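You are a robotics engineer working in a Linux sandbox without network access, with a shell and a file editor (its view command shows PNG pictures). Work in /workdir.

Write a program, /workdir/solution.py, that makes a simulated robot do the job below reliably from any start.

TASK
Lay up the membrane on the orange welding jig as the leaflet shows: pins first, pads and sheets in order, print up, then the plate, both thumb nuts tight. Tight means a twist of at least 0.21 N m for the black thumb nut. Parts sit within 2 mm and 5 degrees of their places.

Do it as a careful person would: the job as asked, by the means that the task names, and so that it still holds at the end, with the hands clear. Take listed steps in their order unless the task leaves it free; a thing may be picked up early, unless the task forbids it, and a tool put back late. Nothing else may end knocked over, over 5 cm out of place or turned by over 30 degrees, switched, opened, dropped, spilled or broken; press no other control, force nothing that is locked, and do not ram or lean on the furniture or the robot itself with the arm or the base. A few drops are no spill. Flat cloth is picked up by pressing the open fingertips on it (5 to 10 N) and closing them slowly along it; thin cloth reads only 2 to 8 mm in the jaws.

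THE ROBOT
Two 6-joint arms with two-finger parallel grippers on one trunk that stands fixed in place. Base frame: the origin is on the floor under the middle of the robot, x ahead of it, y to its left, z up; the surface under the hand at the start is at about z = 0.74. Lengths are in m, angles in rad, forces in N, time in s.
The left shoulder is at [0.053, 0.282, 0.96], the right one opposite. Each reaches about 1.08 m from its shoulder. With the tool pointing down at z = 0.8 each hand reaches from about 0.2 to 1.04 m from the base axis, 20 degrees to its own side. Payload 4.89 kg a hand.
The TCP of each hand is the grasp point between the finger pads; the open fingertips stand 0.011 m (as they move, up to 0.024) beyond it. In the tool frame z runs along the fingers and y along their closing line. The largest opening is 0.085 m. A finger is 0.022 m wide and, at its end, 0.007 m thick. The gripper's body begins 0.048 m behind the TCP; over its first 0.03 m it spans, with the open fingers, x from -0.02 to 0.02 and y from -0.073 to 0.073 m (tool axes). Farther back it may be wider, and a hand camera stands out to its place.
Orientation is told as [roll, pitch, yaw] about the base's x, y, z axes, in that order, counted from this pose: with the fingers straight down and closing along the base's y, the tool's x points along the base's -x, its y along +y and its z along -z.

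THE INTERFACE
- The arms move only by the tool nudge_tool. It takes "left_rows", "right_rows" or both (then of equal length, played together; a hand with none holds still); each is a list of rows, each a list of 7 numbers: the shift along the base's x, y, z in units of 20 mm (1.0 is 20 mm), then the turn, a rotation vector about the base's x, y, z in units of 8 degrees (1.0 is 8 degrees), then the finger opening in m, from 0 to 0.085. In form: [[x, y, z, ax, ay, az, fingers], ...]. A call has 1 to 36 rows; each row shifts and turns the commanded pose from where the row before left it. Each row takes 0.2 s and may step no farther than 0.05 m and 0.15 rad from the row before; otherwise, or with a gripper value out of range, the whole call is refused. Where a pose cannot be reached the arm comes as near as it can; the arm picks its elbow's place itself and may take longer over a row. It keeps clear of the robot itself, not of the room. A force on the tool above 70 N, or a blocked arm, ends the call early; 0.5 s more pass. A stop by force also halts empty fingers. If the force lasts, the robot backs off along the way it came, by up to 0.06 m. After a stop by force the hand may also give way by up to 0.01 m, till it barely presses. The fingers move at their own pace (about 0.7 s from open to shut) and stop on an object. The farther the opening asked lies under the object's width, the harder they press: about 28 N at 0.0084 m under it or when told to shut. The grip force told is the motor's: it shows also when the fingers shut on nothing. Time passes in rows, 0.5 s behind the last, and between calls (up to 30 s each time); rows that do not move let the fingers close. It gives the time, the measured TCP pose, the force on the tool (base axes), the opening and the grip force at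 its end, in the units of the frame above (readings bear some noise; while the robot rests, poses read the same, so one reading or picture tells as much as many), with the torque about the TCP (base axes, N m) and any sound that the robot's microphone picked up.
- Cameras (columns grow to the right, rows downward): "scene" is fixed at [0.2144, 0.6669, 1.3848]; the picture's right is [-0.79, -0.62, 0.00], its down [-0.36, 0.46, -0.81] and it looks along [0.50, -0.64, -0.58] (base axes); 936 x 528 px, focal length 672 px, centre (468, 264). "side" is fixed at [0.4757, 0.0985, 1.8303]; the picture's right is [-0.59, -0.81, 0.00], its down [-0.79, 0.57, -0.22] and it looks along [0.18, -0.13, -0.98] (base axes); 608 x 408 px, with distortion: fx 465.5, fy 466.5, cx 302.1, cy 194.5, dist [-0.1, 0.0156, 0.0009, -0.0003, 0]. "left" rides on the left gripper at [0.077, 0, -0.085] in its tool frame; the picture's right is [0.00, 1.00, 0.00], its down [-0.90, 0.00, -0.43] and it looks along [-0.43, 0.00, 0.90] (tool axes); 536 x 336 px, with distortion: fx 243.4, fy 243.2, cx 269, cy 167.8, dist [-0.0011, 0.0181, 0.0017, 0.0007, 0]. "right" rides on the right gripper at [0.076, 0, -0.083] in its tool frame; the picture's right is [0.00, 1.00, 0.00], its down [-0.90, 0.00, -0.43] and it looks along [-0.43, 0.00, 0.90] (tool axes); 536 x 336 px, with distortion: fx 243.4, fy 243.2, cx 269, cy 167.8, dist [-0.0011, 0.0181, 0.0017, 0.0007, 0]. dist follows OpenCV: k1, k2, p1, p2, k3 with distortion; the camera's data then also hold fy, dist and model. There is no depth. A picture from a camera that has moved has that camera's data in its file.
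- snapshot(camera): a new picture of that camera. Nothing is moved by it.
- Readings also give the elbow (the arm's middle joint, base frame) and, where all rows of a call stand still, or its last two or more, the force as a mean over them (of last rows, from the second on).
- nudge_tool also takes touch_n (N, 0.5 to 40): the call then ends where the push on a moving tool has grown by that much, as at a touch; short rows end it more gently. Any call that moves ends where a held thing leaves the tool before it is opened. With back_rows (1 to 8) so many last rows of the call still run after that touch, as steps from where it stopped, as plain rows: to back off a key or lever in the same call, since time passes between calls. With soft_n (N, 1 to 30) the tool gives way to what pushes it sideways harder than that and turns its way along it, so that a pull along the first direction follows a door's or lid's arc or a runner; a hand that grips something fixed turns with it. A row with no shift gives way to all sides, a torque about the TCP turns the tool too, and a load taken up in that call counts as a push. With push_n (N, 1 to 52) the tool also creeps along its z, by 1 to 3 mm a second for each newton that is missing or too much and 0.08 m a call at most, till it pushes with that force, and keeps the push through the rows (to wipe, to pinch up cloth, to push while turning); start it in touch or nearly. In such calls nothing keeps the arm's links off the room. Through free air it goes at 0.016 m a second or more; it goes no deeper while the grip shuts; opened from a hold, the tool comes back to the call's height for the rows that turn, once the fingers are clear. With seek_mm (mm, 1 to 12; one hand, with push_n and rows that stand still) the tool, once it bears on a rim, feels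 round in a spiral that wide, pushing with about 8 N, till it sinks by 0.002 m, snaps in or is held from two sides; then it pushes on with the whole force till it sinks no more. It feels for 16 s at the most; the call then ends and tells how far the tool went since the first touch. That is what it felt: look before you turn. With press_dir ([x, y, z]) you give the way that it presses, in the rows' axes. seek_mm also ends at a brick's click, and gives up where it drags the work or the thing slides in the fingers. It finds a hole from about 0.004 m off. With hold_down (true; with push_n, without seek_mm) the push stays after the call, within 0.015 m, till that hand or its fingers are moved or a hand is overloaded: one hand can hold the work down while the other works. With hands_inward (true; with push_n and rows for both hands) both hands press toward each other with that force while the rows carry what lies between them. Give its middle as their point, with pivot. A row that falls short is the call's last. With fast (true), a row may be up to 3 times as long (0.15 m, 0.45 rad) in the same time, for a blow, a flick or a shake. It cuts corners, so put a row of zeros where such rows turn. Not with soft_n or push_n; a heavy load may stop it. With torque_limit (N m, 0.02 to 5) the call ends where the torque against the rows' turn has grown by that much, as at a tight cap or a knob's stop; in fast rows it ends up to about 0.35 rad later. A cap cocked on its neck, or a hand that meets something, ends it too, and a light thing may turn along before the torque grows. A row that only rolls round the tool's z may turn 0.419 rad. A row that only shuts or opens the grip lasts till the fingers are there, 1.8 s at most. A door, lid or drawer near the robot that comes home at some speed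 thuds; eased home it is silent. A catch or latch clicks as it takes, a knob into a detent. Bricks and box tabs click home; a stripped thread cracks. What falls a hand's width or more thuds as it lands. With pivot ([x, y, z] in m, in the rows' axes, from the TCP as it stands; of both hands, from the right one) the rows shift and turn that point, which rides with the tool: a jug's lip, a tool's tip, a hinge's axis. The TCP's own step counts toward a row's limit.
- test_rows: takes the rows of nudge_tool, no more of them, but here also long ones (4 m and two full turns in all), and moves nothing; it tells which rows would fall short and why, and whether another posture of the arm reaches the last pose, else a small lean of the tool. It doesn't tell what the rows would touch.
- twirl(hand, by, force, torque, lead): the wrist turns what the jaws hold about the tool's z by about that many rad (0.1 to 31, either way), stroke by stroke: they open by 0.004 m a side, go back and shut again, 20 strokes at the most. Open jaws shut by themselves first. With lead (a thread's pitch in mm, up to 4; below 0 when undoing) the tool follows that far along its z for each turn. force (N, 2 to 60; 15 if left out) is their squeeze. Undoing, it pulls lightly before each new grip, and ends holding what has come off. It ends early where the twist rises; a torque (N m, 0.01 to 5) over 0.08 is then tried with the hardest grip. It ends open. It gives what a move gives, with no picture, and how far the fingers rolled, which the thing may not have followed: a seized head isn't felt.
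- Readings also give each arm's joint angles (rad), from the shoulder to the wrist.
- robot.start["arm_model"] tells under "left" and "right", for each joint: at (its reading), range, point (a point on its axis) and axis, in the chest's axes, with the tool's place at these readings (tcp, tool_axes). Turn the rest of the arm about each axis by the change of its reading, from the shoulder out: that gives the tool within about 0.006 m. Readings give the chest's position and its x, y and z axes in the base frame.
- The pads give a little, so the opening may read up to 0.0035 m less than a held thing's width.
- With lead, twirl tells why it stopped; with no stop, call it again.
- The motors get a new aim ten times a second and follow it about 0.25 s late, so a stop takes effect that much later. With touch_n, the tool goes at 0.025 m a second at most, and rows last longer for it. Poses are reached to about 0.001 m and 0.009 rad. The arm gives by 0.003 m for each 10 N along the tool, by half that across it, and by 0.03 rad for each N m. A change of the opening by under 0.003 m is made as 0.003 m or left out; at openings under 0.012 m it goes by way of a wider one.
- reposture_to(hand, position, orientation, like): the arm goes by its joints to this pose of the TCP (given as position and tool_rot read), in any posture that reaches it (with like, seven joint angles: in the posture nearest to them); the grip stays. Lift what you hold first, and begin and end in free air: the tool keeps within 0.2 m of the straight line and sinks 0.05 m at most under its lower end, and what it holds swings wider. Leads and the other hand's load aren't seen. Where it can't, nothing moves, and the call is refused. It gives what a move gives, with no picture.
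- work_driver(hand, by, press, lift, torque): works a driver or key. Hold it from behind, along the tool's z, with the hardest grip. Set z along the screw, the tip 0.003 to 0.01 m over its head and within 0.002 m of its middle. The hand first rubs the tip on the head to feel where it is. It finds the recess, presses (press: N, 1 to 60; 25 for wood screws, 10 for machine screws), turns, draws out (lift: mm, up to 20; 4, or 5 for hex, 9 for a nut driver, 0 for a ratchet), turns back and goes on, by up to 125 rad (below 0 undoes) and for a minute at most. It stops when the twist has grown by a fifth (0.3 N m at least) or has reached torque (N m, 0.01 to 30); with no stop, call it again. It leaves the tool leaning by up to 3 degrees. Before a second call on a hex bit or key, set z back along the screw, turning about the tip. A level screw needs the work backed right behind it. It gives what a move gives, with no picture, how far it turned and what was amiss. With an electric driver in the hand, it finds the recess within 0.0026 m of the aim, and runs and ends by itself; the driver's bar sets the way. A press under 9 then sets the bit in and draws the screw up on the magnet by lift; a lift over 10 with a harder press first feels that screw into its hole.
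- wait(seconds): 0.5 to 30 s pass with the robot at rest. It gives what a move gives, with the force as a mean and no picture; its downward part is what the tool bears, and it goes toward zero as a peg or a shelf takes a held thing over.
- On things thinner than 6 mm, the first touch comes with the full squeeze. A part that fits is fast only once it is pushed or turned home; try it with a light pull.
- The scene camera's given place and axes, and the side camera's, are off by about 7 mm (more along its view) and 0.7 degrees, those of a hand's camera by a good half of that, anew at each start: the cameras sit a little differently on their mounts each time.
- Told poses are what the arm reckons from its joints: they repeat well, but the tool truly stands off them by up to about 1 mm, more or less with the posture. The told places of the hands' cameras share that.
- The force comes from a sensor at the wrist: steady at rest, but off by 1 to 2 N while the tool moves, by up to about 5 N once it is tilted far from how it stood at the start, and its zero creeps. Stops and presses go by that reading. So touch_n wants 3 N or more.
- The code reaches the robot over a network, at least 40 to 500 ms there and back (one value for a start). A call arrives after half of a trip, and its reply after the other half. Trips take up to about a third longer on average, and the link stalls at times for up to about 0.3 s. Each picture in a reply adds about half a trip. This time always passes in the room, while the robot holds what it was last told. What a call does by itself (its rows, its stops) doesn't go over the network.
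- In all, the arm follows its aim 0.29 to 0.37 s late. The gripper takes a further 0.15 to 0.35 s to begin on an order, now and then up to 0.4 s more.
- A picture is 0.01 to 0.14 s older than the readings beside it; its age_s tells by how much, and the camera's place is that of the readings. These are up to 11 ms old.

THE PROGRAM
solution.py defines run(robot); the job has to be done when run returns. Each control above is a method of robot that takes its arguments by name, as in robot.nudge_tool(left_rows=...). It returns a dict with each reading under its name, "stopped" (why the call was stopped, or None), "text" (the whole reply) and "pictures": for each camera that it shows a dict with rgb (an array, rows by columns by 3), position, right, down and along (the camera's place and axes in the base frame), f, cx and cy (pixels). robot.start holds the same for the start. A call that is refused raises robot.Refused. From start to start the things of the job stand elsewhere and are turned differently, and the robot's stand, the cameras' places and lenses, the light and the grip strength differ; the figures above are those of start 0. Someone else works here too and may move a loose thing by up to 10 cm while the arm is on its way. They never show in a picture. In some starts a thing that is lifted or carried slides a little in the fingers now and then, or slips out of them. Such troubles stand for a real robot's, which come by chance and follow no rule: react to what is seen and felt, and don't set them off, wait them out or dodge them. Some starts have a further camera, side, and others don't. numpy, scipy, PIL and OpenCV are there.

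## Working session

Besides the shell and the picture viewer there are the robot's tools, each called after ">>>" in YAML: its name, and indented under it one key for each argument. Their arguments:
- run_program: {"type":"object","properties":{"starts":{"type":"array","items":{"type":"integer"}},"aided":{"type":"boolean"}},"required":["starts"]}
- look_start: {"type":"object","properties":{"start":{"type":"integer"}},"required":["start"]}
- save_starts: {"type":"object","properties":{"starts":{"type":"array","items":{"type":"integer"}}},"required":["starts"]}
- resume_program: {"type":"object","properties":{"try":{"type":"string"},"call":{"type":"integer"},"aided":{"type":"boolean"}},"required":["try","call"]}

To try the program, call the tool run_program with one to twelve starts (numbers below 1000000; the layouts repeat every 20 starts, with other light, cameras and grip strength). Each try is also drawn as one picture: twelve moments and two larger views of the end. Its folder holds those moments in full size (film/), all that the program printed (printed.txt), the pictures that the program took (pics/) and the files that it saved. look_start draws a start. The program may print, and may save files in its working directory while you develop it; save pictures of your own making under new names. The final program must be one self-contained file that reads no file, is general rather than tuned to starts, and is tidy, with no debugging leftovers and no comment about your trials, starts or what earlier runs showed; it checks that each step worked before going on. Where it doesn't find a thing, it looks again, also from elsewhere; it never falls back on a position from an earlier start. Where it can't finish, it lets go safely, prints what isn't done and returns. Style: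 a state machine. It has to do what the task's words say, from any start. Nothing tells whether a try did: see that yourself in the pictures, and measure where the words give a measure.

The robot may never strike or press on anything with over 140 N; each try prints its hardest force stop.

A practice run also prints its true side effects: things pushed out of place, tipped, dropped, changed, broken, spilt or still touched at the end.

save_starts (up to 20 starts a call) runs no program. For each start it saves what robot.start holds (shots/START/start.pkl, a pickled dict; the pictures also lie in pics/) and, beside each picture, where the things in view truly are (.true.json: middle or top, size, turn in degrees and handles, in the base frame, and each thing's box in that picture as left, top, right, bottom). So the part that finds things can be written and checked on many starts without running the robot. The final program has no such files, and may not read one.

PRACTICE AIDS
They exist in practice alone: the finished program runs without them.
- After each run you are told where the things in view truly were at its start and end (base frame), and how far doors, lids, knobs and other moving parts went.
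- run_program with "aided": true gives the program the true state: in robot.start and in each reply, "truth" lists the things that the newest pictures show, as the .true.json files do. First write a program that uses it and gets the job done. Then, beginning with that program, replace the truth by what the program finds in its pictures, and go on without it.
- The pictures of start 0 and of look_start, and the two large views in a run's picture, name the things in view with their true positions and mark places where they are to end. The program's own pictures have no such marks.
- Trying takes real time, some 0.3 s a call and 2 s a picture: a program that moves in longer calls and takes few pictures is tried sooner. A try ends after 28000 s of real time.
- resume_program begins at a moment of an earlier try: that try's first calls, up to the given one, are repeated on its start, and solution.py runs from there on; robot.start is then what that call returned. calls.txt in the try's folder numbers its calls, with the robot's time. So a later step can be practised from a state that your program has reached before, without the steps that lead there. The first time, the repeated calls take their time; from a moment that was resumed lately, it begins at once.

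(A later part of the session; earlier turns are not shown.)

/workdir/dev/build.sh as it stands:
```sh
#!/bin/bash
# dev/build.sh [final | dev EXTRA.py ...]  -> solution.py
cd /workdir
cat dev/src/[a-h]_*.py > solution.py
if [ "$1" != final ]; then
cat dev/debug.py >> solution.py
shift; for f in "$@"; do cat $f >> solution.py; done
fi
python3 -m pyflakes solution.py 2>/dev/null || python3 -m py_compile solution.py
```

```bash
cd /workdir && cat dev/src/g_plan.py dev/src/e_bench.py
```

```text
# ---------------------------------------------------------------- planning a grip

@dataclass
class Hold:
    """How a kind of part is held."""
    room: tuple         # by how much the jaws are wider than the part as they come, the roomiest first
    squeeze: float      # by how much they are asked to be narrower than it
    contact: float      # height of the contact over its underside
    depths: tuple       # how far the fingertips go under the contact, when straight and when leaning


HOLDS = {'pin': Hold((0.014, 0.006), 0.006, 0.019, (0.004, 0.008)),
         'nut': Hold((0.015, 0.008), 0.006, 0.012, (0.007, 0.010)),
         'plate': Hold((0.014, 0.008), 0.010, 0.006, (0.004, 0.0045))}
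SHEET_HOLD = Hold((0.014, 0.008), 0.004, 0.0, (0.008, 0.008))
LEAST_DEPTH = 0.0036        # the fingertips are chamfered
LEANS = (0.0, 0.2, 0.35, 0.5, 0.65, 0.8, 0.95)
YAWS = degrees(0, 360, 10)


@dataclass(eq=False)
class Plan:
    part: Box
    grip: Pose = None       # the tool in the part's frame
    width: float = None     # of the part between the jaws
    cost: float = 0.0
    rest: float = None      # the tilt at which the part is set down, unless it goes onto the jig
    pressing: bool = False  # whether the fingertips have to press on what the part lies on
    way: np.ndarray = field(default_factory=UP.copy)    # from where the fingers come
    arm: Arm = None
    opening: float = None
    start: Pose = None      # of the part
    goal: Pose = None
    held: Pose = None       # the grip as last seen

    @property
    def hold(self):
        return HOLDS.get(self.part.kind, SHEET_HOLD)

    @property
    def tool(self):
        """The tool's pose as it takes the part."""
        return self.start * self.grip


def pinch(width, depth, lean):
    """A tool that shuts along x on the origin, its fingertips this much lower. Its camera is toward y, and uppermost."""
    R = turn((lean, 0, 0)) @ tool_axes(-np.pi / 2)
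    slope = max(np.tan(lean), 1e-6)
    chord = (-depth * slope, min(depth / slope, FINGER_WIDTH / np.cos(lean) - depth * slope))
    lowest_corner = np.array([0, -np.mean(chord), -depth])
    return Pose(lowest_corner + FINGER_WIDTH / 2 * R[:, 0] - fingertip(width) * R[:, 2], R)


def pinches(hold, width):
    """Each pinch that may hold a part, with its lean and how much worse it is than the best."""
    for lean in LEANS:
        full = hold.depths[1 if lean else 0]
        for depth in {max(share * full, LEAST_DEPTH) for share in (1, 0.7, 0.45)}:
            yield pinch(width, depth, lean), lean, 2 * lean + 1.5 * (1 - depth / full)


def layer_grips(part):
    """A layer is taken by its long edges, best with most of it in view of the camera.

    Where one of these edges is higher than the other, the jaws may also stay level.
    Taken far from its middle the plate may droop, so it is then only moved to where it can be gripped anew.
    """
    width, _, thickness = part.size
    heavy = part.kind == 'plate'
    offsets = np.linspace(-0.08, 0.08, 9) if heavy else np.r_[np.arange(-0.111, 0.11, 0.011), 0.114]
    slope = np.arcsin(part.pose.R[2, 0])
    for roll in (0.0, slope) if 0.1 < abs(slope) < 0.6 else (0.0,):
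        middle = Pose(thickness / 2 * UP, turn((0, roll, 0)))
        cosine, sine = np.cos(roll), abs(np.sin(roll))
        plan = Plan(part, width=width * cosine + thickness * sine, way=(part.pose * middle).R[:, 2])
        contact = plan.hold.contact - thickness + (thickness * cosine - width * sine) / 2
        for end, offset in product((0, np.pi), offsets):
            frame = middle * Pose.flat(0, 0, contact, end) * Pose((0, offset, 0))
            cost = 30 * abs(offset) if heavy else 10 * abs(offset - 0.021)
            cost += 1000 * max(abs(offset) - 0.05, 0) ** 2 + 20 * sine
            for tool, lean, penalty in pinches(plan.hold, plan.width):
                droops = heavy and abs(offset) > (0.05 if lean else 0.07)
                yield replace(plan, grip=frame * tool, cost=cost + penalty + 2 * droops, rest=0.0 if droops else None)
            if part.kind == 'pad':
                yield replace(plan, grip=frame * pinch(plan.width, -0.0012, 0.0), cost=cost + 4, pressing=True)


def round_grips(part, lying):
    """A pin or nut goes onto the jig only from a straight grip; else it is set down, and righted step by step."""
    plan, tilt = Plan(part), part.pose.tilt
    if part.kind == 'nut':
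        rests = [rest for rest in (0.0, np.pi / 2, np.pi) if -0.5 < tilt - rest < 2.0]
    else:
        rests = [0.0] if tilt < 0.6 else [0.0, np.pi / 2] if lying else [np.pi / 2]
    manners = [(part.size[0], plan.hold.contact, end, rests) for end in (0, np.pi)[:1 if part.upright else 2]]
    if part.kind == 'pin' and tilt > 1.2:       # between its two ends
        manners += [(part.size[2], part.size[2] / 2, end, [np.pi / 2]) for end in (np.pi / 2, -np.pi / 2)]
    for width, height, end, rests in manners:
        frame = Pose(height * UP).tipped(0 if part.upright else -tilt) * Pose.flat(0, 0, 0, end)
        for tool, lean, penalty in pinches(plan.hold, width):
            if part.upright and not lean:
                yield replace(plan, grip=frame * tool, width=width, cost=penalty)
            for rest, side in product(rests, (0.0,) if lean else (0.0, -0.007, 0.007)):
                cost = 10 + 6 * rest + penalty + 100 * abs(side) + (width != part.size[0])
                yield replace(plan, grip=frame * tool.shifted((0, side, 0)), width=width, cost=cost, rest=rest)


def starts(part):
    """The poses that a part may be taken to have, each with a penalty: the jaws turn it into line as they shut."""
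    if part.kind == 'plate':
        return [(part.pose.nudged((0, 0, abs(cant) * part.size[0] / 2, 0, cant, 0)), 12 * abs(cant))
                for cant in (0.0, -0.04, 0.04, -0.07, 0.07)]
    if part.kind in LAYERS:
        return [(part.pose, 0.0)]
    tilt = 0.0 if part.upright else part.pose.tilt
    skews = (0.0, -0.3, 0.3, -0.6, 0.6, -0.9, 0.9) if tilt > 0.6 else (0.0,)
    hinges = [(yaw, 0.0) for yaw in YAWS] if np.sin(tilt) < 0.1 else [(part.pose.hinge + a, 12 * abs(a)) for a in skews]
    return [(Box.about(part.kind, Pose.flat(*part.middle, hinge).tipped(tilt)).pose, cost) for hinge, cost in hinges]


# ---------------------------------------------------------------- moving a layer that cannot be gripped
# A stroke is a point of the layer, at which the shut fingers act, and the layer's poses on the way.

def straight(pose, heading, length):
    return [pose.shifted(far * turn(heading * UP)[:, 0]) for far in np.arange(0, length, 0.005)]


def drags(part):
    """Pressed in the middle a sheet goes straight, and pressed near one end it swings about the other."""
    pose, (_, length, thickness) = part.pose, part.size
    for heading in pose.yaw + degrees(90, 450, 30):
        yield (0, 0, thickness), straight(pose, heading, 0.3)
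    for end, sense in product((-1, 1), (-1, 1)):
        pivot = pose((0, -end * length / 2, 0))
        yield (0, end * 0.095, thickness), [pose.swung(sense * angle * UP, pivot) for angle in degrees(0, 120, 2)]


def shoves(part):
    """Pushed at the middle of an edge a layer goes straight, and pushed near a corner it swings about the far one."""
    pose, (x, y, top) = part.pose, part.size / (2, 2, 1)
    for side in (-1, 1):
        yield (side * x, 0, top), straight(pose, pose.yaw + (1 + side) * np.pi / 2, 0.08)
        for offset in (0, -0.012, 0.012):
            yield (offset, side * y, top), straight(pose, pose.yaw - side * np.pi / 2, 0.17)
        for end in (-1, 1):
            pivot = pose((side * x, -end * y, 0))
            yield (side * x, end * (y - 0.009), top), [pose.swung(side * end * a * UP, pivot) for a in degrees(20)]


def track(point, poses):
    return np.array([pose(point) for pose in poses])


def shut_fingers(tip, yaw):
    return Pose(tip + fingertip(0.0) * UP, tool_axes(yaw))


class Planner:
    """Chooses the arm, the grip and the goal for a part."""

    def __init__(self, bench):
        self.bench = bench
        self.failures = set()   # plans that did not work in this step
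        self.outsets = []       # how the strokes so far set out; a layer that one has left in place gets another

    def aloft(self, tool, load=None):
        """The pose, raised until the hand and its load (a Box in the tool's frame, which may sag) are clear."""
        points = hand_solids(tool, 0.02).reshape(-1, 3)
        if load is not None:
            points = np.vstack([points, tool(load.corners()) - 0.08 * load.size[1] * UP])
        return tool.shifted(max(self.bench.ceiling() - points[:, 2].min(), 0) * UP)

    def cost(self, arm, tool, openings, boxes, way=UP):
        """How awkward it is to come down to a pose and to have these openings there; infinite if it cannot be done."""
        if not arm.reaches(tool):
            return np.inf
        solids = np.vstack([hand_solids(tool, opening) for opening in openings])
        heights = solids[..., 2].min(1) - self.bench.height
        meets_bench = np.any((heights < 0.0005) & (solids[..., 0].max(1) > self.bench.edge - 0.008))
        if meets_bench or not arm.reaches(tool.shifted(max(STUD_SIZE[2] + 0.025 - heights.min(), 0) * UP)):
            return np.inf
        solids = np.vstack([solids, *(hand_solids(tool, openings[0]) + rise * way for rise in (0.02, 0.05))])
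        room = gaps(solids, tool.R, boxes) if boxes else np.ones(1)
        if room.min() < 0.0005:
            return np.inf
        wanted = np.array([0.03 if box.kind in ('leaflet', 'wall') else 0.01 for box in boxes])
        spare, _, roll = arm.posture(tool)
        return np.sum(np.maximum(1 - room / wanted, 0) ** 2) + 0.03 * roll ** 2 + 0.3 * max(1 - spare / 0.08, 0)

    def goals(self, plan):
        """Where the part may go: its free places on the jig, spots on the bench or, for the plate, the empty holder."""
        part = plan.part
        if plan.rest is None:
            yaws = [0.0] if part.kind in LAYERS else YAWS
            return [plan.arm.jig * Pose.flat(*seat, yaw) for seat in self.bench.seats(part.kind) for yaw in yaws]
        if part.kind == 'plate':
            return [Pose.flat(*holder.middle[:2], holder.top, np.pi * round(plan.start.yaw / np.pi))
                    for holder in self.bench.of_kind('holder') if not holder.covers(part.middle)]
        resting = Box.about(part.kind, Pose().tipped(plan.rest))
        part_low = resting.hull()[:, 2].min()
        hand_low = hand_solids(resting.pose * plan.grip, plan.width)[..., 2].min() - 0.001
        low = np.clip(hand_low, part_low - 0.007, part_low)
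        yaws = (0.0, np.pi) if plan.rest == np.pi / 2 else YAWS[::3]
        return [Pose.flat(*spot - low * UP, yaw) * resting.pose for spot in self.bench.spots(part) for yaw in yaws]

    def with_start(self, plan):
        """The plan with the least awkward way to take the part."""
        boxes, hull = self.bench.near(plan.part.middle, plan.part), plan.part.hull()
        options = []
        for (start, penalty), (rank, room) in product(starts(plan.part), enumerate(plan.hold.room)):
            tool = start * plan.grip
            opening = round(2 * abs((hull - tool.p) @ tool.R[:, 1]).max() + room, 3)
            penalty += 0.3 * rank + sum(0.5 * (failure.arm is plan.arm) + 3 * tool.near(failure.tool, 0.005, 0.12)
                                        for failure in self.failures)
            cost = plan.cost + penalty + self.cost(plan.arm, tool, (opening, plan.width), boxes, plan.way)
            options.append(replace(plan, start=start, opening=opening, cost=cost))
        return min(options, key=lambda option: option.cost)

    def with_goal(self, plan):
        """The plan with the least awkward goal."""
        stack = [part for part in self.bench.parts if part.placed and part.kind in LAYERS]
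        boxes = self.bench.near(self.bench.jig.p, plan.part, *stack)
        options = [replace(plan, cost=np.inf)]
        for goal in self.goals(plan):
            cost = self.cost(plan.arm, goal * plan.grip, (plan.width + plan.hold.room[-1], plan.width), boxes)
            options.append(replace(plan, goal=goal, cost=plan.cost + cost + 3 * np.linalg.norm(goal.p - plan.start.p)))
        return min(options, key=lambda option: option.cost)

    def plan(self, part, arms):
        """The best plan for one of these arms; its cost is infinite if there is none."""
        lying = self.bench.carries(part) and abs(part.pose.tilt - np.pi / 2) < 0.05
        grips = layer_grips(part) if part.kind in LAYERS else round_grips(part, lying)
        best = Plan(part, cost=np.inf)
        for grip, arm in product(sorted(grips, key=lambda grip: grip.cost), arms):
            if grip.cost < best.cost:
                plan = self.with_start(replace(grip, arm=arm))
                if plan.cost < best.cost:
                    best = min(best, self.with_goal(plan), key=lambda option: option.cost)
        return best

    def free_strokes(self, part, strokes, boxes):
        """Each beginning of an untried stroke that meets nothing, with the room that is then left round the layer."""
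        for point, poses in strokes:
            if any(abs(track(point, poses[:5]) - outset).max() < 0.004 for outset in self.outsets):
                continue
            rooms = [gaps(Box(part.kind, pose).corners()[None], pose.R, boxes) for pose in poses]
            for count, (pose, room) in enumerate(zip(poses, rooms), 1):
                inside = min(pose.p[0], pose(point)[0]) - self.bench.edge
                if np.any(room < np.minimum(rooms[0], 0.004) - 0.0015) or inside < 0.03:
                    break
                if count > 4:
                    yield point, poses[:count], room.min()

    def passes(self, arm, tools, boxes):
        return all(self.cost(arm, tool, (0.0,), boxes) < np.inf for tool in tools[::-1])

    def drag(self, part, arms):
        """The arm, its poses and the sheet's, for a drag that brings one end of a sheet over the bench's front edge."""
        def cost(option):
            _, poses, room = option
            return poses[-1].p[0] + 0.3 * abs(poses[-1].R[1, 1]) - min(room, 0.03) + 1e-4 * len(poses)

        boxes = self.bench.boxes(part)
        for point, poses, _ in sorted(self.free_strokes(part, drags(part), boxes), key=cost):
            for spin, arm in product(degrees(0, 360, 90), arms):
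                tools = [shut_fingers(pose(point) + 0.003 * UP, pose.yaw + spin) for pose in poses]
                if self.passes(arm, tools, boxes):
                    self.outsets.append(track(point, poses[:5]))
                    return arm, tools, poses
        raise Trouble(f'the {part.kind} can be neither gripped nor dragged')

    def shove(self, part, arms):
        """The arm, its poses and the layer's, for a shove that makes room beside the layer's middle.

        Failing that, it brings one end out beyond the jig. A layer that is not flat on the bench rides over the holder.
        """
        def cost(option):
            _, poses, _ = option
            waist = Box(part.kind, Pose.flat(*poses[-1].p[:2], floor, poses[-1].yaw), (part.size[0], 0.03, 0.1))
            room = gaps(waist.corners()[None], waist.pose.R, [box for box in solid if box.top > lowest + 0.004]).min()
            return 1e-5 * len(poses) - min(room, 0.025) - 0.02 * abs(poses[-1].p[1] - self.bench.jig.p[1])

        floor, lowest, boxes = self.bench.height, part.corners()[:, 2].min(), self.bench.boxes(part)
        solid = boxes if part.top < floor + HOLDER_SIZE[2] + 0.002 else self.bench.boxes(part, 'holder')
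        for point, poses, _ in sorted(self.free_strokes(part, shoves(part), solid), key=cost):
            rim = track(point, poses)
            back = -unit(np.gradient(rim, axis=0))
            for depth, spin, arm in product((0.008, 0.0055, 0.0035), degrees(0, 360, 90), arms):
                tips = rim + FINGER_WIDTH / 2 * back - min(depth, rim[0, 2] - floor - 0.001) * UP
                tips[0] += (0.005 + part.size[2] * np.sin(part.pose.tilt)) * back[0]
                tools = [shut_fingers(tip, pose.yaw + spin) for tip, pose in zip(tips, poses)]
                if self.passes(arm, tools[:1], [part]) and self.passes(arm, tools, boxes):
                    self.outsets.append(rim[:5])
                    return arm, tools, poses
        raise Trouble(f'the {part.kind} can be neither gripped nor shoved')


SURE_SCORE = 1.0        # for a new find: its pattern's score and its fit's together
FAIR_SCORE = 0.8        # the same, for a part that is hard to find
LEAST_SCORE = 0.38      # for the fit of a part where it is expected


class Bench:
    """What is known of the bench: the fixed things and the parts, each as a Box."""

    def __init__(self, jig):
        self.jig, self.height = jig, jig.p[2]
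        self.fixed = [Box('jig', jig, BASE_SIZE), Box('jig', jig, BED_SIZE)]
        self.fixed += [Box('stud', jig * Pose((x, y, 0)), STUD_SIZE) for x, y in STUDS]
        self.edge = -np.inf     # x of its front edge, which is felt only if a sheet has to be dragged
        self.parts = []
        self.doubts = []        # finds that a second look did not bear out
        self.whole = (jig.p[:2] + (0.075, 0), (0.345, 0.44))
        self.first_views, self.first_parts = [], []     # the bench as it was found

    def boxes(self, *but):
        """Everything but these boxes and kinds."""
        return [box for box in self.fixed + self.parts if box not in but and box.kind not in but]

    def near(self, point, *but):
        """What a hand at work near a point might meet."""
        return [box for box in self.boxes(*but) if np.linalg.norm(box.middle - point) < 0.2 + max(box.size)]

    def supports(self):
        return [box for box in self.fixed + self.parts if box.kind in ('jig', 'holder', *LAYERS)]

    def of_kind(self, kind):
        return [box for box in self.fixed + self.parts if box.kind == kind and not box.placed]

    def missing(self, kind):
        return LEAFLET.count(kind) - sum(part.kind == kind for part in self.parts)

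    def undisturbed(self, part):
        return any(map(part.coincides, self.first_parts))

    def ceiling(self):
        """A height that is clear of all but the leaflet."""
        return max(box.top for box in self.boxes('leaflet', 'wall')) + 0.012

    def forget(self, part):
        self.parts = [other for other in self.parts if other is not part]

    def update(self, views, area, wanted, least):
        """Check the loose parts against views of an area, and look for those missing.

        The wanted kind may have fallen, and a find of it counts from the least score on.
        """
        if not self.of_kind('leaflet'):
            self.fixed += find_leaflet(views, area, self.height)
        if not self.of_kind('holder'):
            self.fixed += find_holder(views, area, self.height)
        for part in self.parts:
            inside = np.all(abs(part.middle[:2] - area[0]) < area[1])
            if inside and not part.placed and sum(view.shows(part.middle) for view in views) > 1:
                self.confirm(views, part)
        for kind in (*LAYERS, 'nut', 'pin'):
            if kind == 'nut' and not self.first_views:
                self.add_racks()
            if self.missing(kind):
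                scans = (Scan, FallScan) if self.first_views and kind == wanted else (Scan,)
                guesses = [guess for scan in scans for guess in scan(self, views, area, kind).guesses()]
                self.choose_among(views, guesses, least if kind == wanted else SURE_SCORE)
        if not self.first_views:
            self.first_views, self.first_parts = views, [copy(part) for part in self.parts]

    def choose_among(self, views, guesses, least):
        """Take up the best of some guesses, each a score and a Box, for parts that are missing."""
        guesses = [(score + self.refit(views, part), part) for score, part in guesses]
        guesses.sort(key=lambda guess: 0.3 * sum(map(guess[1].coincides, self.doubts)) - guess[0])
        for score, part in guesses:
            if score > least and self.missing(part.kind) and not any(map(part.coincides, self.parts)):
                self.parts.append(part)

    def confirm(self, views, part):
        """Correct a part's pose from views, or forget it if they do not show it."""
        shown = self.refit(views, part) > LEAST_SCORE
        if not shown:
            self.forget(part)
            self.doubts.append(part)
        return shown

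    def refit(self, views, part):
        """Give a part the pose that agrees best with the views and with what it can rest on; returns the score."""
        if part.kind == 'pin' and part.pose.tilt > 0.6:     # it is hard to tell from grey things beside it
            beside = [box for box in self.near(part.middle, part, 'jig', 'wall')
                      if box.kind == 'rack' or not (box.covers(part.middle) or part.coincides(box))]
            views = [view.without(beside) for view in views if view.shows(part.middle)]
        best = -np.inf
        for score, pose in refit(views, part):
            guess = Box(part.kind, pose)
            score -= 50 * self.bed_down(guess)
            if score > best:
                best, part.pose = score, guess.pose
        return best

    def carries(self, part):
        """Whether a part touches the bench itself."""
        return part.hull()[:, 2].min() < self.height + 0.002

    def ground(self, points):
        """The height of what is under each of these points."""
        return np.max([np.where(box.covers(points, -0.002), box.top, self.height)
                       for box in self.boxes(*PROFILES, 'leaflet', 'wall')], 0)

    def bed_down(self, part):
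        """Bring a pin or nut that nearly rests to rest; returns how far a part floats or is sunk into the bench."""
        if part.kind in LAYERS:
            return max(self.height - part.corners()[:, 2].min() - 0.003, 0)
        propped = self.ground(part.hull()).max() > self.ground(part.middle)
        for tilt in (0, np.pi) if part.kind == 'nut' else (np.pi / 2,):
            if abs(part.pose.tilt - tilt) < (0.15 if propped else 0.35):
                part.pose = Box.about(part.kind, Pose.flat(*part.middle, part.pose.hinge).tipped(tilt)).pose
        tip = part.pose(part.size * UP)
        for bushing in self.jig([(*xy, BED_SIZE[2] - 0.005) for xy in BUSHINGS]) if part.kind == 'pin' else ():
            if 0.0035 < np.hypot(*(tip - bushing)[:2]) < 0.012 and 0.024 < (tip - bushing)[2] < 0.032:
                axis = unit(tip - bushing)      # it is cocked in the bushing's mouth
                part.pose = Pose(tip - part.size[2] * axis, turn(np.cross(UP, axis)))
        hull = part.hull()
        gap = np.min(hull[:, 2] - self.ground(hull))
        if part.pose.tilt > 0.6 and abs(gap) < 0.005:
            part.pose = part.pose.shifted(-gap * UP)
        return max(gap - 0.003, self.height - hull[:, 2].min() - 0.003, 0)

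    def add_racks(self):
        """A rack stands under each row of sheets: three bars on two low rails."""
        left = [part for part in self.parts if part.kind in LAYERS and part.kind != 'plate']
        while left:
            row = [part for part in left if abs(left[0].pose.inverse()(part.pose.p)[1]) < 0.1]
            left = [part for part in left if part not in row]
            middle = np.mean([part.pose.p for part in row], 0)
            frame = Pose.flat(*middle[:2], self.height, row[0].pose.yaw)
            half = max(abs(frame.inverse()(part.pose.p)[0]) for part in row) + RACK_OVERHANG
            self.fixed += [Box('rack', frame * Pose((0, y, 0)), (2 * half, 0.015, RACK_HEIGHT)) for y in RACK_BARS]
            self.fixed += [Box('rack', frame * Pose((x * (half - 0.008), 0, 0)), (0.017, 0.16, 0.005)) for x in (-1, 1)]

    def seats(self, kind):
        """The free places for a part of this kind, as points in the jig's frame."""
        placed = [part for part in self.parts if part.placed]
        stack = BED_SIZE[2] + sum(part.size[2] for part in placed if part.kind in LAYERS)
        if kind in LAYERS:
            return [np.array([0, 0, stack])]
        points = [np.r_[xy, PIN_SEAT] for xy in BUSHINGS] if kind == 'pin' else [np.r_[xy, stack] for xy in STUDS]
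        return [point for point in points
                if not any(part.kind == kind and part.covers(self.jig(point)) for part in placed)]

    def seat_under(self, part):
        """The free place that a part has found by itself, though it may not be right down; or None."""
        pose = self.jig.inverse() * part.pose
        turned = abs(pose.yaw) * part.size[1] / 2 if part.kind in LAYERS else 0.0
        for seat in self.seats(part.kind):
            if np.hypot(*(pose.p - seat)[:2]) + turned < 0.0035 and pose.p[2] < seat[2] + 0.016 and part.upright:
                return seat
        return None

    def spots(self, part):
        """Free places on the bench in front of the jig, where either hand gets at a part."""
        points = [self.jig.p + (x, y, 0) for x in (-0.13, -0.16, -0.11, -0.19) for y in (0, 0.04, -0.04, 0.08, -0.08)]
        boxes = self.boxes(part)
        room = [min(gaps(Box(part.kind, Pose(point)).corners()[None], np.eye(3), boxes).min(), 0.05) for point in points]
        return [points[k] for k in np.argsort(-np.round(room, 2), kind='stable')[:5] if room[k] > 0.008]
```

```bash
cd /workdir && cat dev/src/a_head.py dev/src/f_arm.py
```

```text
"""Lay up the membrane stack on the welding jig.

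A state machine (class Job) finds the jig, calibrates both hand cameras on it, surveys the
bench and then works through the leaflet: three pins, pad, green, yellow, white and blue
sheet, pad, plate and two thumb nuts.  Lengths are in m, angles in rad, forces in N.
"""
import re
from copy import copy
from dataclasses import dataclass, field, replace
from functools import lru_cache
from itertools import islice, product

import cv2
import numpy as np
from scipy import ndimage
from scipy.spatial.transform import Rotation

BENCH = 0.74                        # height of the bench as told; refined by touch

# The jig, in its own frame: origin on the bench under its middle, y along the bed.
BASE_SIZE = (0.110, 0.290, 0.012)
BED_SIZE = (0.044, 0.250, 0.028)
BUSHINGS = ((0.0, -0.082), (0.012, 0.082), (-0.012, 0.082))
STUDS = ((0.0, 0.108), (0.0, -0.108))
STUD_SIZE = (0.008, 0.008, 0.059)
SCREWS = ((0.045, 0.135), (-0.045, 0.135), (0.045, -0.135), (-0.045, -0.135))
SCREW_RADIUS = 0.0037
LABEL = (-0.040, 0.0164, 0.121)     # its middle's x, its width and its length
PIN_SEAT = 0.016                    # height of a seated pin's foot

# The parts. Each has its origin in the middle of its underside and lies as it will on the jig.
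SIZES = {'pin': (0.010, 0.010, 0.029), 'nut': (0.030, 0.030, 0.017),
         'pad': (0.050, 0.250, 0.003), 'plate': (0.050, 0.250, 0.008),
         'green': (0.050, 0.250, 0.001), 'yellow': (0.050, 0.250, 0.001),
         'white': (0.050, 0.250, 0.001), 'blue': (0.050, 0.250, 0.001)}
LEAFLET = ('pin', 'pin', 'pin', 'pad', 'green', 'yellow', 'white', 'blue', 'pad', 'plate', 'nut', 'nut')
SHEETS = ('green', 'yellow', 'blue', 'white')
LAYERS = ('pad', *SHEETS, 'plate')
PROFILES = {'pin': ((0.005, 0.0), (0.005, 0.0225), (0.0045, 0.025), (0.0027, 0.029)),      # radius and height
            'nut': ((0.009, 0.0), (0.0145, 0.005), (0.0145, 0.017))}
NUT_LEAN = 0.75                     # at which a nut rests on its boss and its rim
PIN_TIP_RADIUS, BORE_RADIUS = 0.003, 0.004
PIN_HOLE_RADIUS, STUD_HOLE_RADIUS = 0.0056, 0.0052

# What else stands on the bench.
RACK_HEIGHT, RACK_BARS, RACK_OVERHANG = 0.028, (-0.075, 0.0, 0.075), 0.042
HOLDER_SIZE = (0.030, 0.126, 0.010)
BOARD_SIZE, BOARD_SLOPE = (0.330, 0.420, 0.004), 0.95       # the leaflet's sloping board

# Colours as log(red / green) and log(blue / green).
HUES = {'mat': (-0.42, -0.18), 'grey': (0.0, -0.02), 'jig': (0.60, -0.33), 'pad': (0.80, -0.20),
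        'green': (-0.83, -0.30), 'yellow': (0.15, -0.94), 'blue': (-0.65, 0.55)}

UP = np.array([0.0, 0.0, 1.0])
FINGERS_DOWN = np.diag([-1.0, 1.0, -1.0])
WIDE_OPEN, FINGER_WIDTH = 0.085, 0.022
NEAREST_X = 0.20                    # a hand keeps this far in front of the trunk,
NEAREST_REACH = 0.24                # and this far out from its shoulder


class Trouble(Exception):
    """A step did not work."""


# ---------------------------------------------------------------- geometry

def turn(vector):
    return Rotation.from_rotvec(vector).as_matrix()


def turn_vector(matrix):
    return Rotation.from_matrix(matrix).as_rotvec()


def unit(vector):
    return vector / np.linalg.norm(vector, axis=-1, keepdims=True)


def wrap(angle, period=2 * np.pi):
    return (angle + period / 2) % period - period / 2


class Pose:
    """A place p and axes R; calling it maps points from its own frame."""

    def __init__(self, p=(0, 0, 0), R=None):
        self.p = np.array(p, float)
        self.R = np.eye(3) if R is None else R

    @classmethod
    def flat(cls, x, y, z, yaw=0.0):
        return cls((x, y, z), turn(yaw * UP))

    def __call__(self, points):
        return np.asarray(points, float) @ self.R.T + self.p

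    def __mul__(self, other):
        return Pose(self(other.p), self.R @ other.R)

    def inverse(self):
        return Pose(-self.R.T @ self.p, self.R.T)

    def shifted(self, shift):
        return Pose(self.p + shift, self.R)

    def nudged(self, step):
        """Shifted by step[:3] and turned by step[3:], both in its own axes."""
        return self * Pose(step[:3], turn(step[3:6]))

    def swung(self, vector, pivot):
        """Turned by a rotation vector about a point."""
        return Pose(pivot, turn(vector)) * self.shifted(-pivot)

    def tipped(self, angle):
        return self * Pose(R=turn((angle, 0, 0)))

    def toward(self, other, share):
        return Pose(self.p + share * (other.p - self.p), self.R @ turn(share * turn_vector(self.R.T @ other.R)))

    def near(self, other, distance, angle):
        return np.linalg.norm(other.p - self.p) < distance and np.linalg.norm(turn_vector(self.R.T @ other.R)) < angle

    @property
    def yaw(self):
        return np.arctan2(-self.R[0, 1], self.R[1, 1])

    @property
    def tilt(self):
        return np.arccos(np.clip(self.R[2, 2], -1, 1))

    @property
    def hinge(self):
        """The yaw of a level frame that has this pose's z axis once it is tipped by the tilt."""
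        return np.arctan2(self.R[0, 2], -self.R[1, 2])


def tool_axes(yaw, lean=(0.0, 0.0)):
    """Fingers down, turned by yaw, then leaned by a level rotation vector."""
    return turn([lean[0], lean[1], 0.0]) @ turn(yaw * UP) @ FINGERS_DOWN


def split_axes(R):
    """The inverse of tool_axes: [yaw, lean x, lean y]."""
    axis = np.cross(-UP, R[:, 2])
    sine = np.linalg.norm(axis)
    lean = axis * (np.arctan2(sine, -R[2, 2]) / sine) if sine > 1e-9 else np.zeros(3)
    return np.array([Pose(R=turn(-lean) @ R).yaw, lean[0], lean[1]])


def corners(x, y, z):
    return np.array([(a, b, c) for a in x for b in y for c in z], float)


def discs(*profile):
    """Points on level circles about the z axis, each given by its radius and its height."""
    angles = np.arange(16) * np.pi / 8
    return np.array([(radius * np.cos(a), radius * np.sin(a), z) for radius, z in profile for a in angles])


@dataclass(eq=False)
class Box:
    """A box that stands on the origin of its pose: a part, or something to keep clear of."""
    kind: str
    pose: Pose
    size: tuple = None
    placed: bool = False

    def __post_init__(self):
        self.size = np.array(SIZES[self.kind] if self.size is None else self.size, float)

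    @classmethod
    def about(cls, kind, middle):
        return cls(kind, middle * Pose((0, 0, -SIZES[kind][2] / 2)))

    @property
    def middle(self):
        return self.pose(self.size * UP / 2)

    @property
    def top(self):
        return self.corners()[:, 2].max()

    @property
    def upright(self):
        return self.pose.tilt < 0.1

    def corners(self, margin=0.0):
        x, y, z = self.size / (2, 2, 1) + margin
        return self.pose(corners((-x, x), (-y, y), (0.0, z)))

    def hull(self):
        """Points that span its shape."""
        return self.pose(discs((0, 0), *PROFILES[self.kind])) if self.kind in PROFILES else self.corners()

    def coincides(self, other):
        """Whether two parts can only be sightings of the same thing."""
        if self.kind in LAYERS:
            alike = self.kind == other.kind or {self.kind, other.kind} == {'white', 'plate'}
            return alike and not other.placed and other.covers(self.middle)
        distance = np.linalg.norm((self.middle - other.middle) * (1, 1, self.kind != other.kind))
        return other.kind in PROFILES and distance < 0.42 * (self.size[0] + other.size[0])

    def covers(self, points, margin=0.0):
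        """Whether points lie over it."""
        plan = self.pose.inverse()(np.asarray(points) * (1, 1, 0) + self.middle * UP)[..., :2]
        return np.all(abs(plan) < self.size[:2] / 2 + margin, -1)


def fingertip(opening):
    """How far the fingertips stand beyond the TCP."""
    return np.interp(opening, [0.01, 0.02, 0.03, 0.05, 0.066, 0.085],
                     [0.0243, 0.0241, 0.0237, 0.0211, 0.0172, 0.011])


@lru_cache
def hand_pieces(opening):
    """The gripper as convex pieces in the tool frame, each given by 8 corners."""
    tip, y = fingertip(opening), opening / 2

    def piece(near, far):
        return np.vstack([corners((-x, x), ys, (z,)) for x, ys, z in (near, far)])

    finger = [piece((0.011, (y, y + 0.007), tip), (0.011, (y, y + 0.008), tip - 0.038)),
              piece((0.008, (y, y + 0.011), tip - 0.007), (0.008, (y, y + 0.018), tip - 0.036)),
              piece((0.015, (y + 0.002, y + 0.018), tip - 0.036),
                    (0.020, (0.6 * y, y + 0.036), tip - 0.062)),
              piece((0.020, (0.6 * y, y + 0.036), tip - 0.062), (0.020, (0.0, 0.070), -0.078))]
    palm = piece((0.020, (-0.03, 0.03), -0.048), (0.038, (-0.04, 0.04), -0.078))
    return np.array(finger + [p * (1, -1, 1) for p in finger] + [palm])


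UPPER_HAND = np.array([corners((0.030, 0.100), (-0.030, 0.030), (-0.125, -0.066)),      # the camera
                       corners((-0.045, 0.045), (-0.050, 0.050), (-0.140, -0.078)),
                       corners((-0.060, 0.060), (-0.060, 0.060), (-0.300, -0.140))])


def hand_solids(tool, opening):
    return tool(np.vstack([hand_pieces(opening), UPPER_HAND]))


def gaps(solids, axes, boxes):
    """For each box, at least how far it is from convex solids whose edges run near these axes."""
    own = np.array([box.pose.R.T for box in boxes])
    crossed = np.cross(own[:, :, None], axes.T).reshape(-1, 9, 3)
    lines = unit(np.concatenate([own, np.broadcast_to(axes.T, own.shape), crossed + 1e-6 * UP], 1))
    middle = np.einsum('blk,bk->bl', lines, [box.middle for box in boxes])
    half = np.einsum('blk,bk->bl', abs(lines @ own.transpose(0, 2, 1)), [box.size / 2 for box in boxes])
    along = (solids @ lines.reshape(-1, 3).T).reshape(*solids.shape[:2], *middle.shape) - middle
    return (np.maximum(along.min(1), -along.max(1)) - half).max(2).min(0)


# ---------------------------------------------------------------- the arms

class Link:
    """Calls the robot and keeps its latest readings."""

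    def __init__(self, robot):
        self.robot = robot
        self.reply = robot.start

    def call(self, control, **arguments):
        try:
            reply = getattr(self.robot, control)(**arguments)
        except self.robot.Refused as refusal:
            raise Trouble(f'{control} was refused: {refusal}')
        if 'time_s' in reply:
            self.reply = reply
        return reply


class Arm:
    """One arm: its readings, its reach, its moves and its camera."""

    def __init__(self, link, name):
        self.link, self.name = link, name
        self.side = 1 if name == 'left' else -1
        self.opening = min(self.width, WIDE_OPEN)
        self.aim = self.pose            # the commanded pose, from which the next rows count
        self.mounting = np.zeros(6)
        self.jig = None                 # the jig's pose as this arm reckons it
        start = link.robot.start
        model = start['arm_model'][name]
        point, across = np.array(model['point']), np.array(model['axis'][1])
        in_plane = point - np.outer(point @ across, across)
        self.shoulder = np.array(start['chest position']) + point[0]
        self.stretch = sum(np.linalg.norm(in_plane[a] - in_plane[b]) for a, b in ((3, 1), (4, 3)))
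        self.offset = (point[6] - point[0]) @ across
        self.hand = (model['tcp'] - point[5]) @ model['tool_axes'][2]
        self.wrist = np.sqrt(np.sum((model['tcp'] - point[5]) ** 2) - self.hand ** 2)

    def reading(self, what):
        return np.array(self.link.reply[f'{self.name}_{what}'], float)

    @property
    def pose(self):
        R = Rotation.from_euler('xyz', self.reading('tool_rot')).as_matrix() @ FINGERS_DOWN
        return Pose(self.reading('position'), R)

    @property
    def width(self):
        return float(self.reading('gripper_width'))

    def posture(self, tool):
        """With the tool at this pose: the reach to spare, the arm's heading and the wrist's roll."""
        wrist = tool.p - self.hand * tool.R[:, 2] - self.shoulder
        radius = max(np.hypot(*wrist[:2]), abs(self.offset) + 1e-3)
        heading = np.arctan2(wrist[1], wrist[0]) - np.arcsin(self.offset / radius)
        across = np.array([-np.sin(heading), np.cos(heading), 0.0])
        ahead = unit(np.cross(tool.R[:, 2], across))
        spare = self.stretch - np.linalg.norm(wrist - self.offset * across - self.wrist * ahead)
        return spare, heading, np.arctan2(-ahead @ tool.R[:, 1], -ahead @ tool.R[:, 0])

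    def reaches(self, tool):
        spare, _, roll = self.posture(tool)
        x, y, _ = tool([(0, 0, 0), (0, 0, -self.hand), (0.09, 0, -0.09)]).T     # the TCP, the wrist and the camera
        out = np.hypot(x - self.shoulder[0], y - self.shoulder[1])[:2].min()
        clear = x.min() > NEAREST_X and out > NEAREST_REACH and np.all(y[:2] * self.side > -0.22)
        return clear and spare > 0.013 and abs(roll) < 2.9

    def leaning_out(self, tool, pivot):
        """The pose, leaned about a point by as much as it takes to reach it."""
        axis = np.cross(unit((pivot - self.shoulder) * (1, 1, 0)), UP)
        for lean in np.arange(0, 0.9, 0.05):
            leaned = tool.swung(lean * axis, pivot)
            if self.posture(leaned)[0] > 0.014:
                break
        return leaned

    def path(self, poses, step):
        """Poses from one to the next in straight lines, with the wrist inside its range."""
        path = [poses[0]]
        for start, goal in zip(poses, poses[1:]):
            a, b = split_axes(start.R), split_axes(goal.R)
            for angles, pose in ((a, start), (b, goal)):
                heading = self.posture(pose)[1]
                angles[0] = heading + wrap(angles[0] - heading)
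            turning = abs(b[0] - a[0]) + np.linalg.norm(b[1:] - a[1:])
            count = int(np.ceil(max(np.linalg.norm(goal.p - start.p) / step, turning / 0.145) - 1e-4))
            for share in np.arange(1, count + 1) / max(count, 1):
                angles = a + share * (b - a)
                path.append(Pose(start.p + share * (goal.p - start.p), tool_axes(angles[0], angles[1:])))
        return path

    def call(self, control, aim=None, **arguments):
        """Make a call that moves this arm, and follow where its commanded pose has got to."""
        reply = self.link.call(control, **arguments)
        arrived = aim and not reply['stopped'] and aim.near(self.pose, 0.0018, 0.012)
        self.aim = aim.toward(self.pose, 0.3) if arrived else self.pose
        return reply

    def move(self, *poses, opening=None, step=0.04, rest=1, **options):
        """Go through poses and rest for some rows; returns why it was stopped, or None."""
        if opening is not None:
            self.opening = float(np.clip(opening, 0.0, WIDE_OPEN))
        path = self.path([self.aim, *poses], step)
        path += [path[-1]] * rest
        for first in range(0, len(path) - 1, 36):
            part = path[first:first + 37]
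            rows = [[*((b.p - a.p) / 0.02).tolist(),
                     *(turn_vector(b.R @ a.R.T) / np.radians(8)).tolist(), self.opening]
                    for a, b in zip(part, part[1:])]
            stopped = self.call('nudge_tool', part[-1], **{f'{self.name}_rows': rows}, **options)['stopped']
            if stopped:
                return stopped
        return None

    def go(self, *poses, **options):
        """A move through free air."""
        stopped = self.move(*poses, **options)
        if stopped or not self.pose.near(poses[-1], 0.008, 0.05):
            raise Trouble(f'the {self.name} arm was {stopped or "unable to reach its aim"}')

    def settle(self, goal):
        """Go to a pose nearby, as exactly as the steps of the joints allow."""
        for _ in range(4):
            if self.pose.near(goal, 0.0007, 0.006):
                break
            self.go(goal)

    def advance(self, shift, touch):
        """Go by a shift, at last very slowly, or up to a touch; returns how much of the way is left."""
        goal = self.aim.shifted(shift)
        ends = [goal.shifted(-left * unit(shift)) for left in np.linspace(0.009, 0, 8) if left < np.linalg.norm(shift)]
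        self.move(*ends, step=0.003, touch_n=touch)
        return (goal.p - self.pose.p) @ unit(shift)

    def lower(self, z, touch):
        """Go straight down to a height, or to a touch; returns how far above that height it ended."""
        return self.advance(min(z - self.aim.p[2], -1e-4) * UP, touch)

    def jaws(self, opening):
        self.move(opening=opening, rest=3)

    def look(self, opening=None):
        """A picture, blind where the fingers are, or where they would be at this opening."""
        picture = self.link.call('snapshot', camera=self.name)['pictures'][self.name]
        return View(picture, self.pose, opening or self.width, self.mounting)
```

```bash
cd /workdir && cp -r dev/src dev/src_v6 && dev/build.sh final && tail -5 solution.py && wc -l solution.py && grep -n "open(\|truth\|pickle" solution.py
```

```text
        return None


def run(robot):
    Job(robot).run()
2036 solution.py
```

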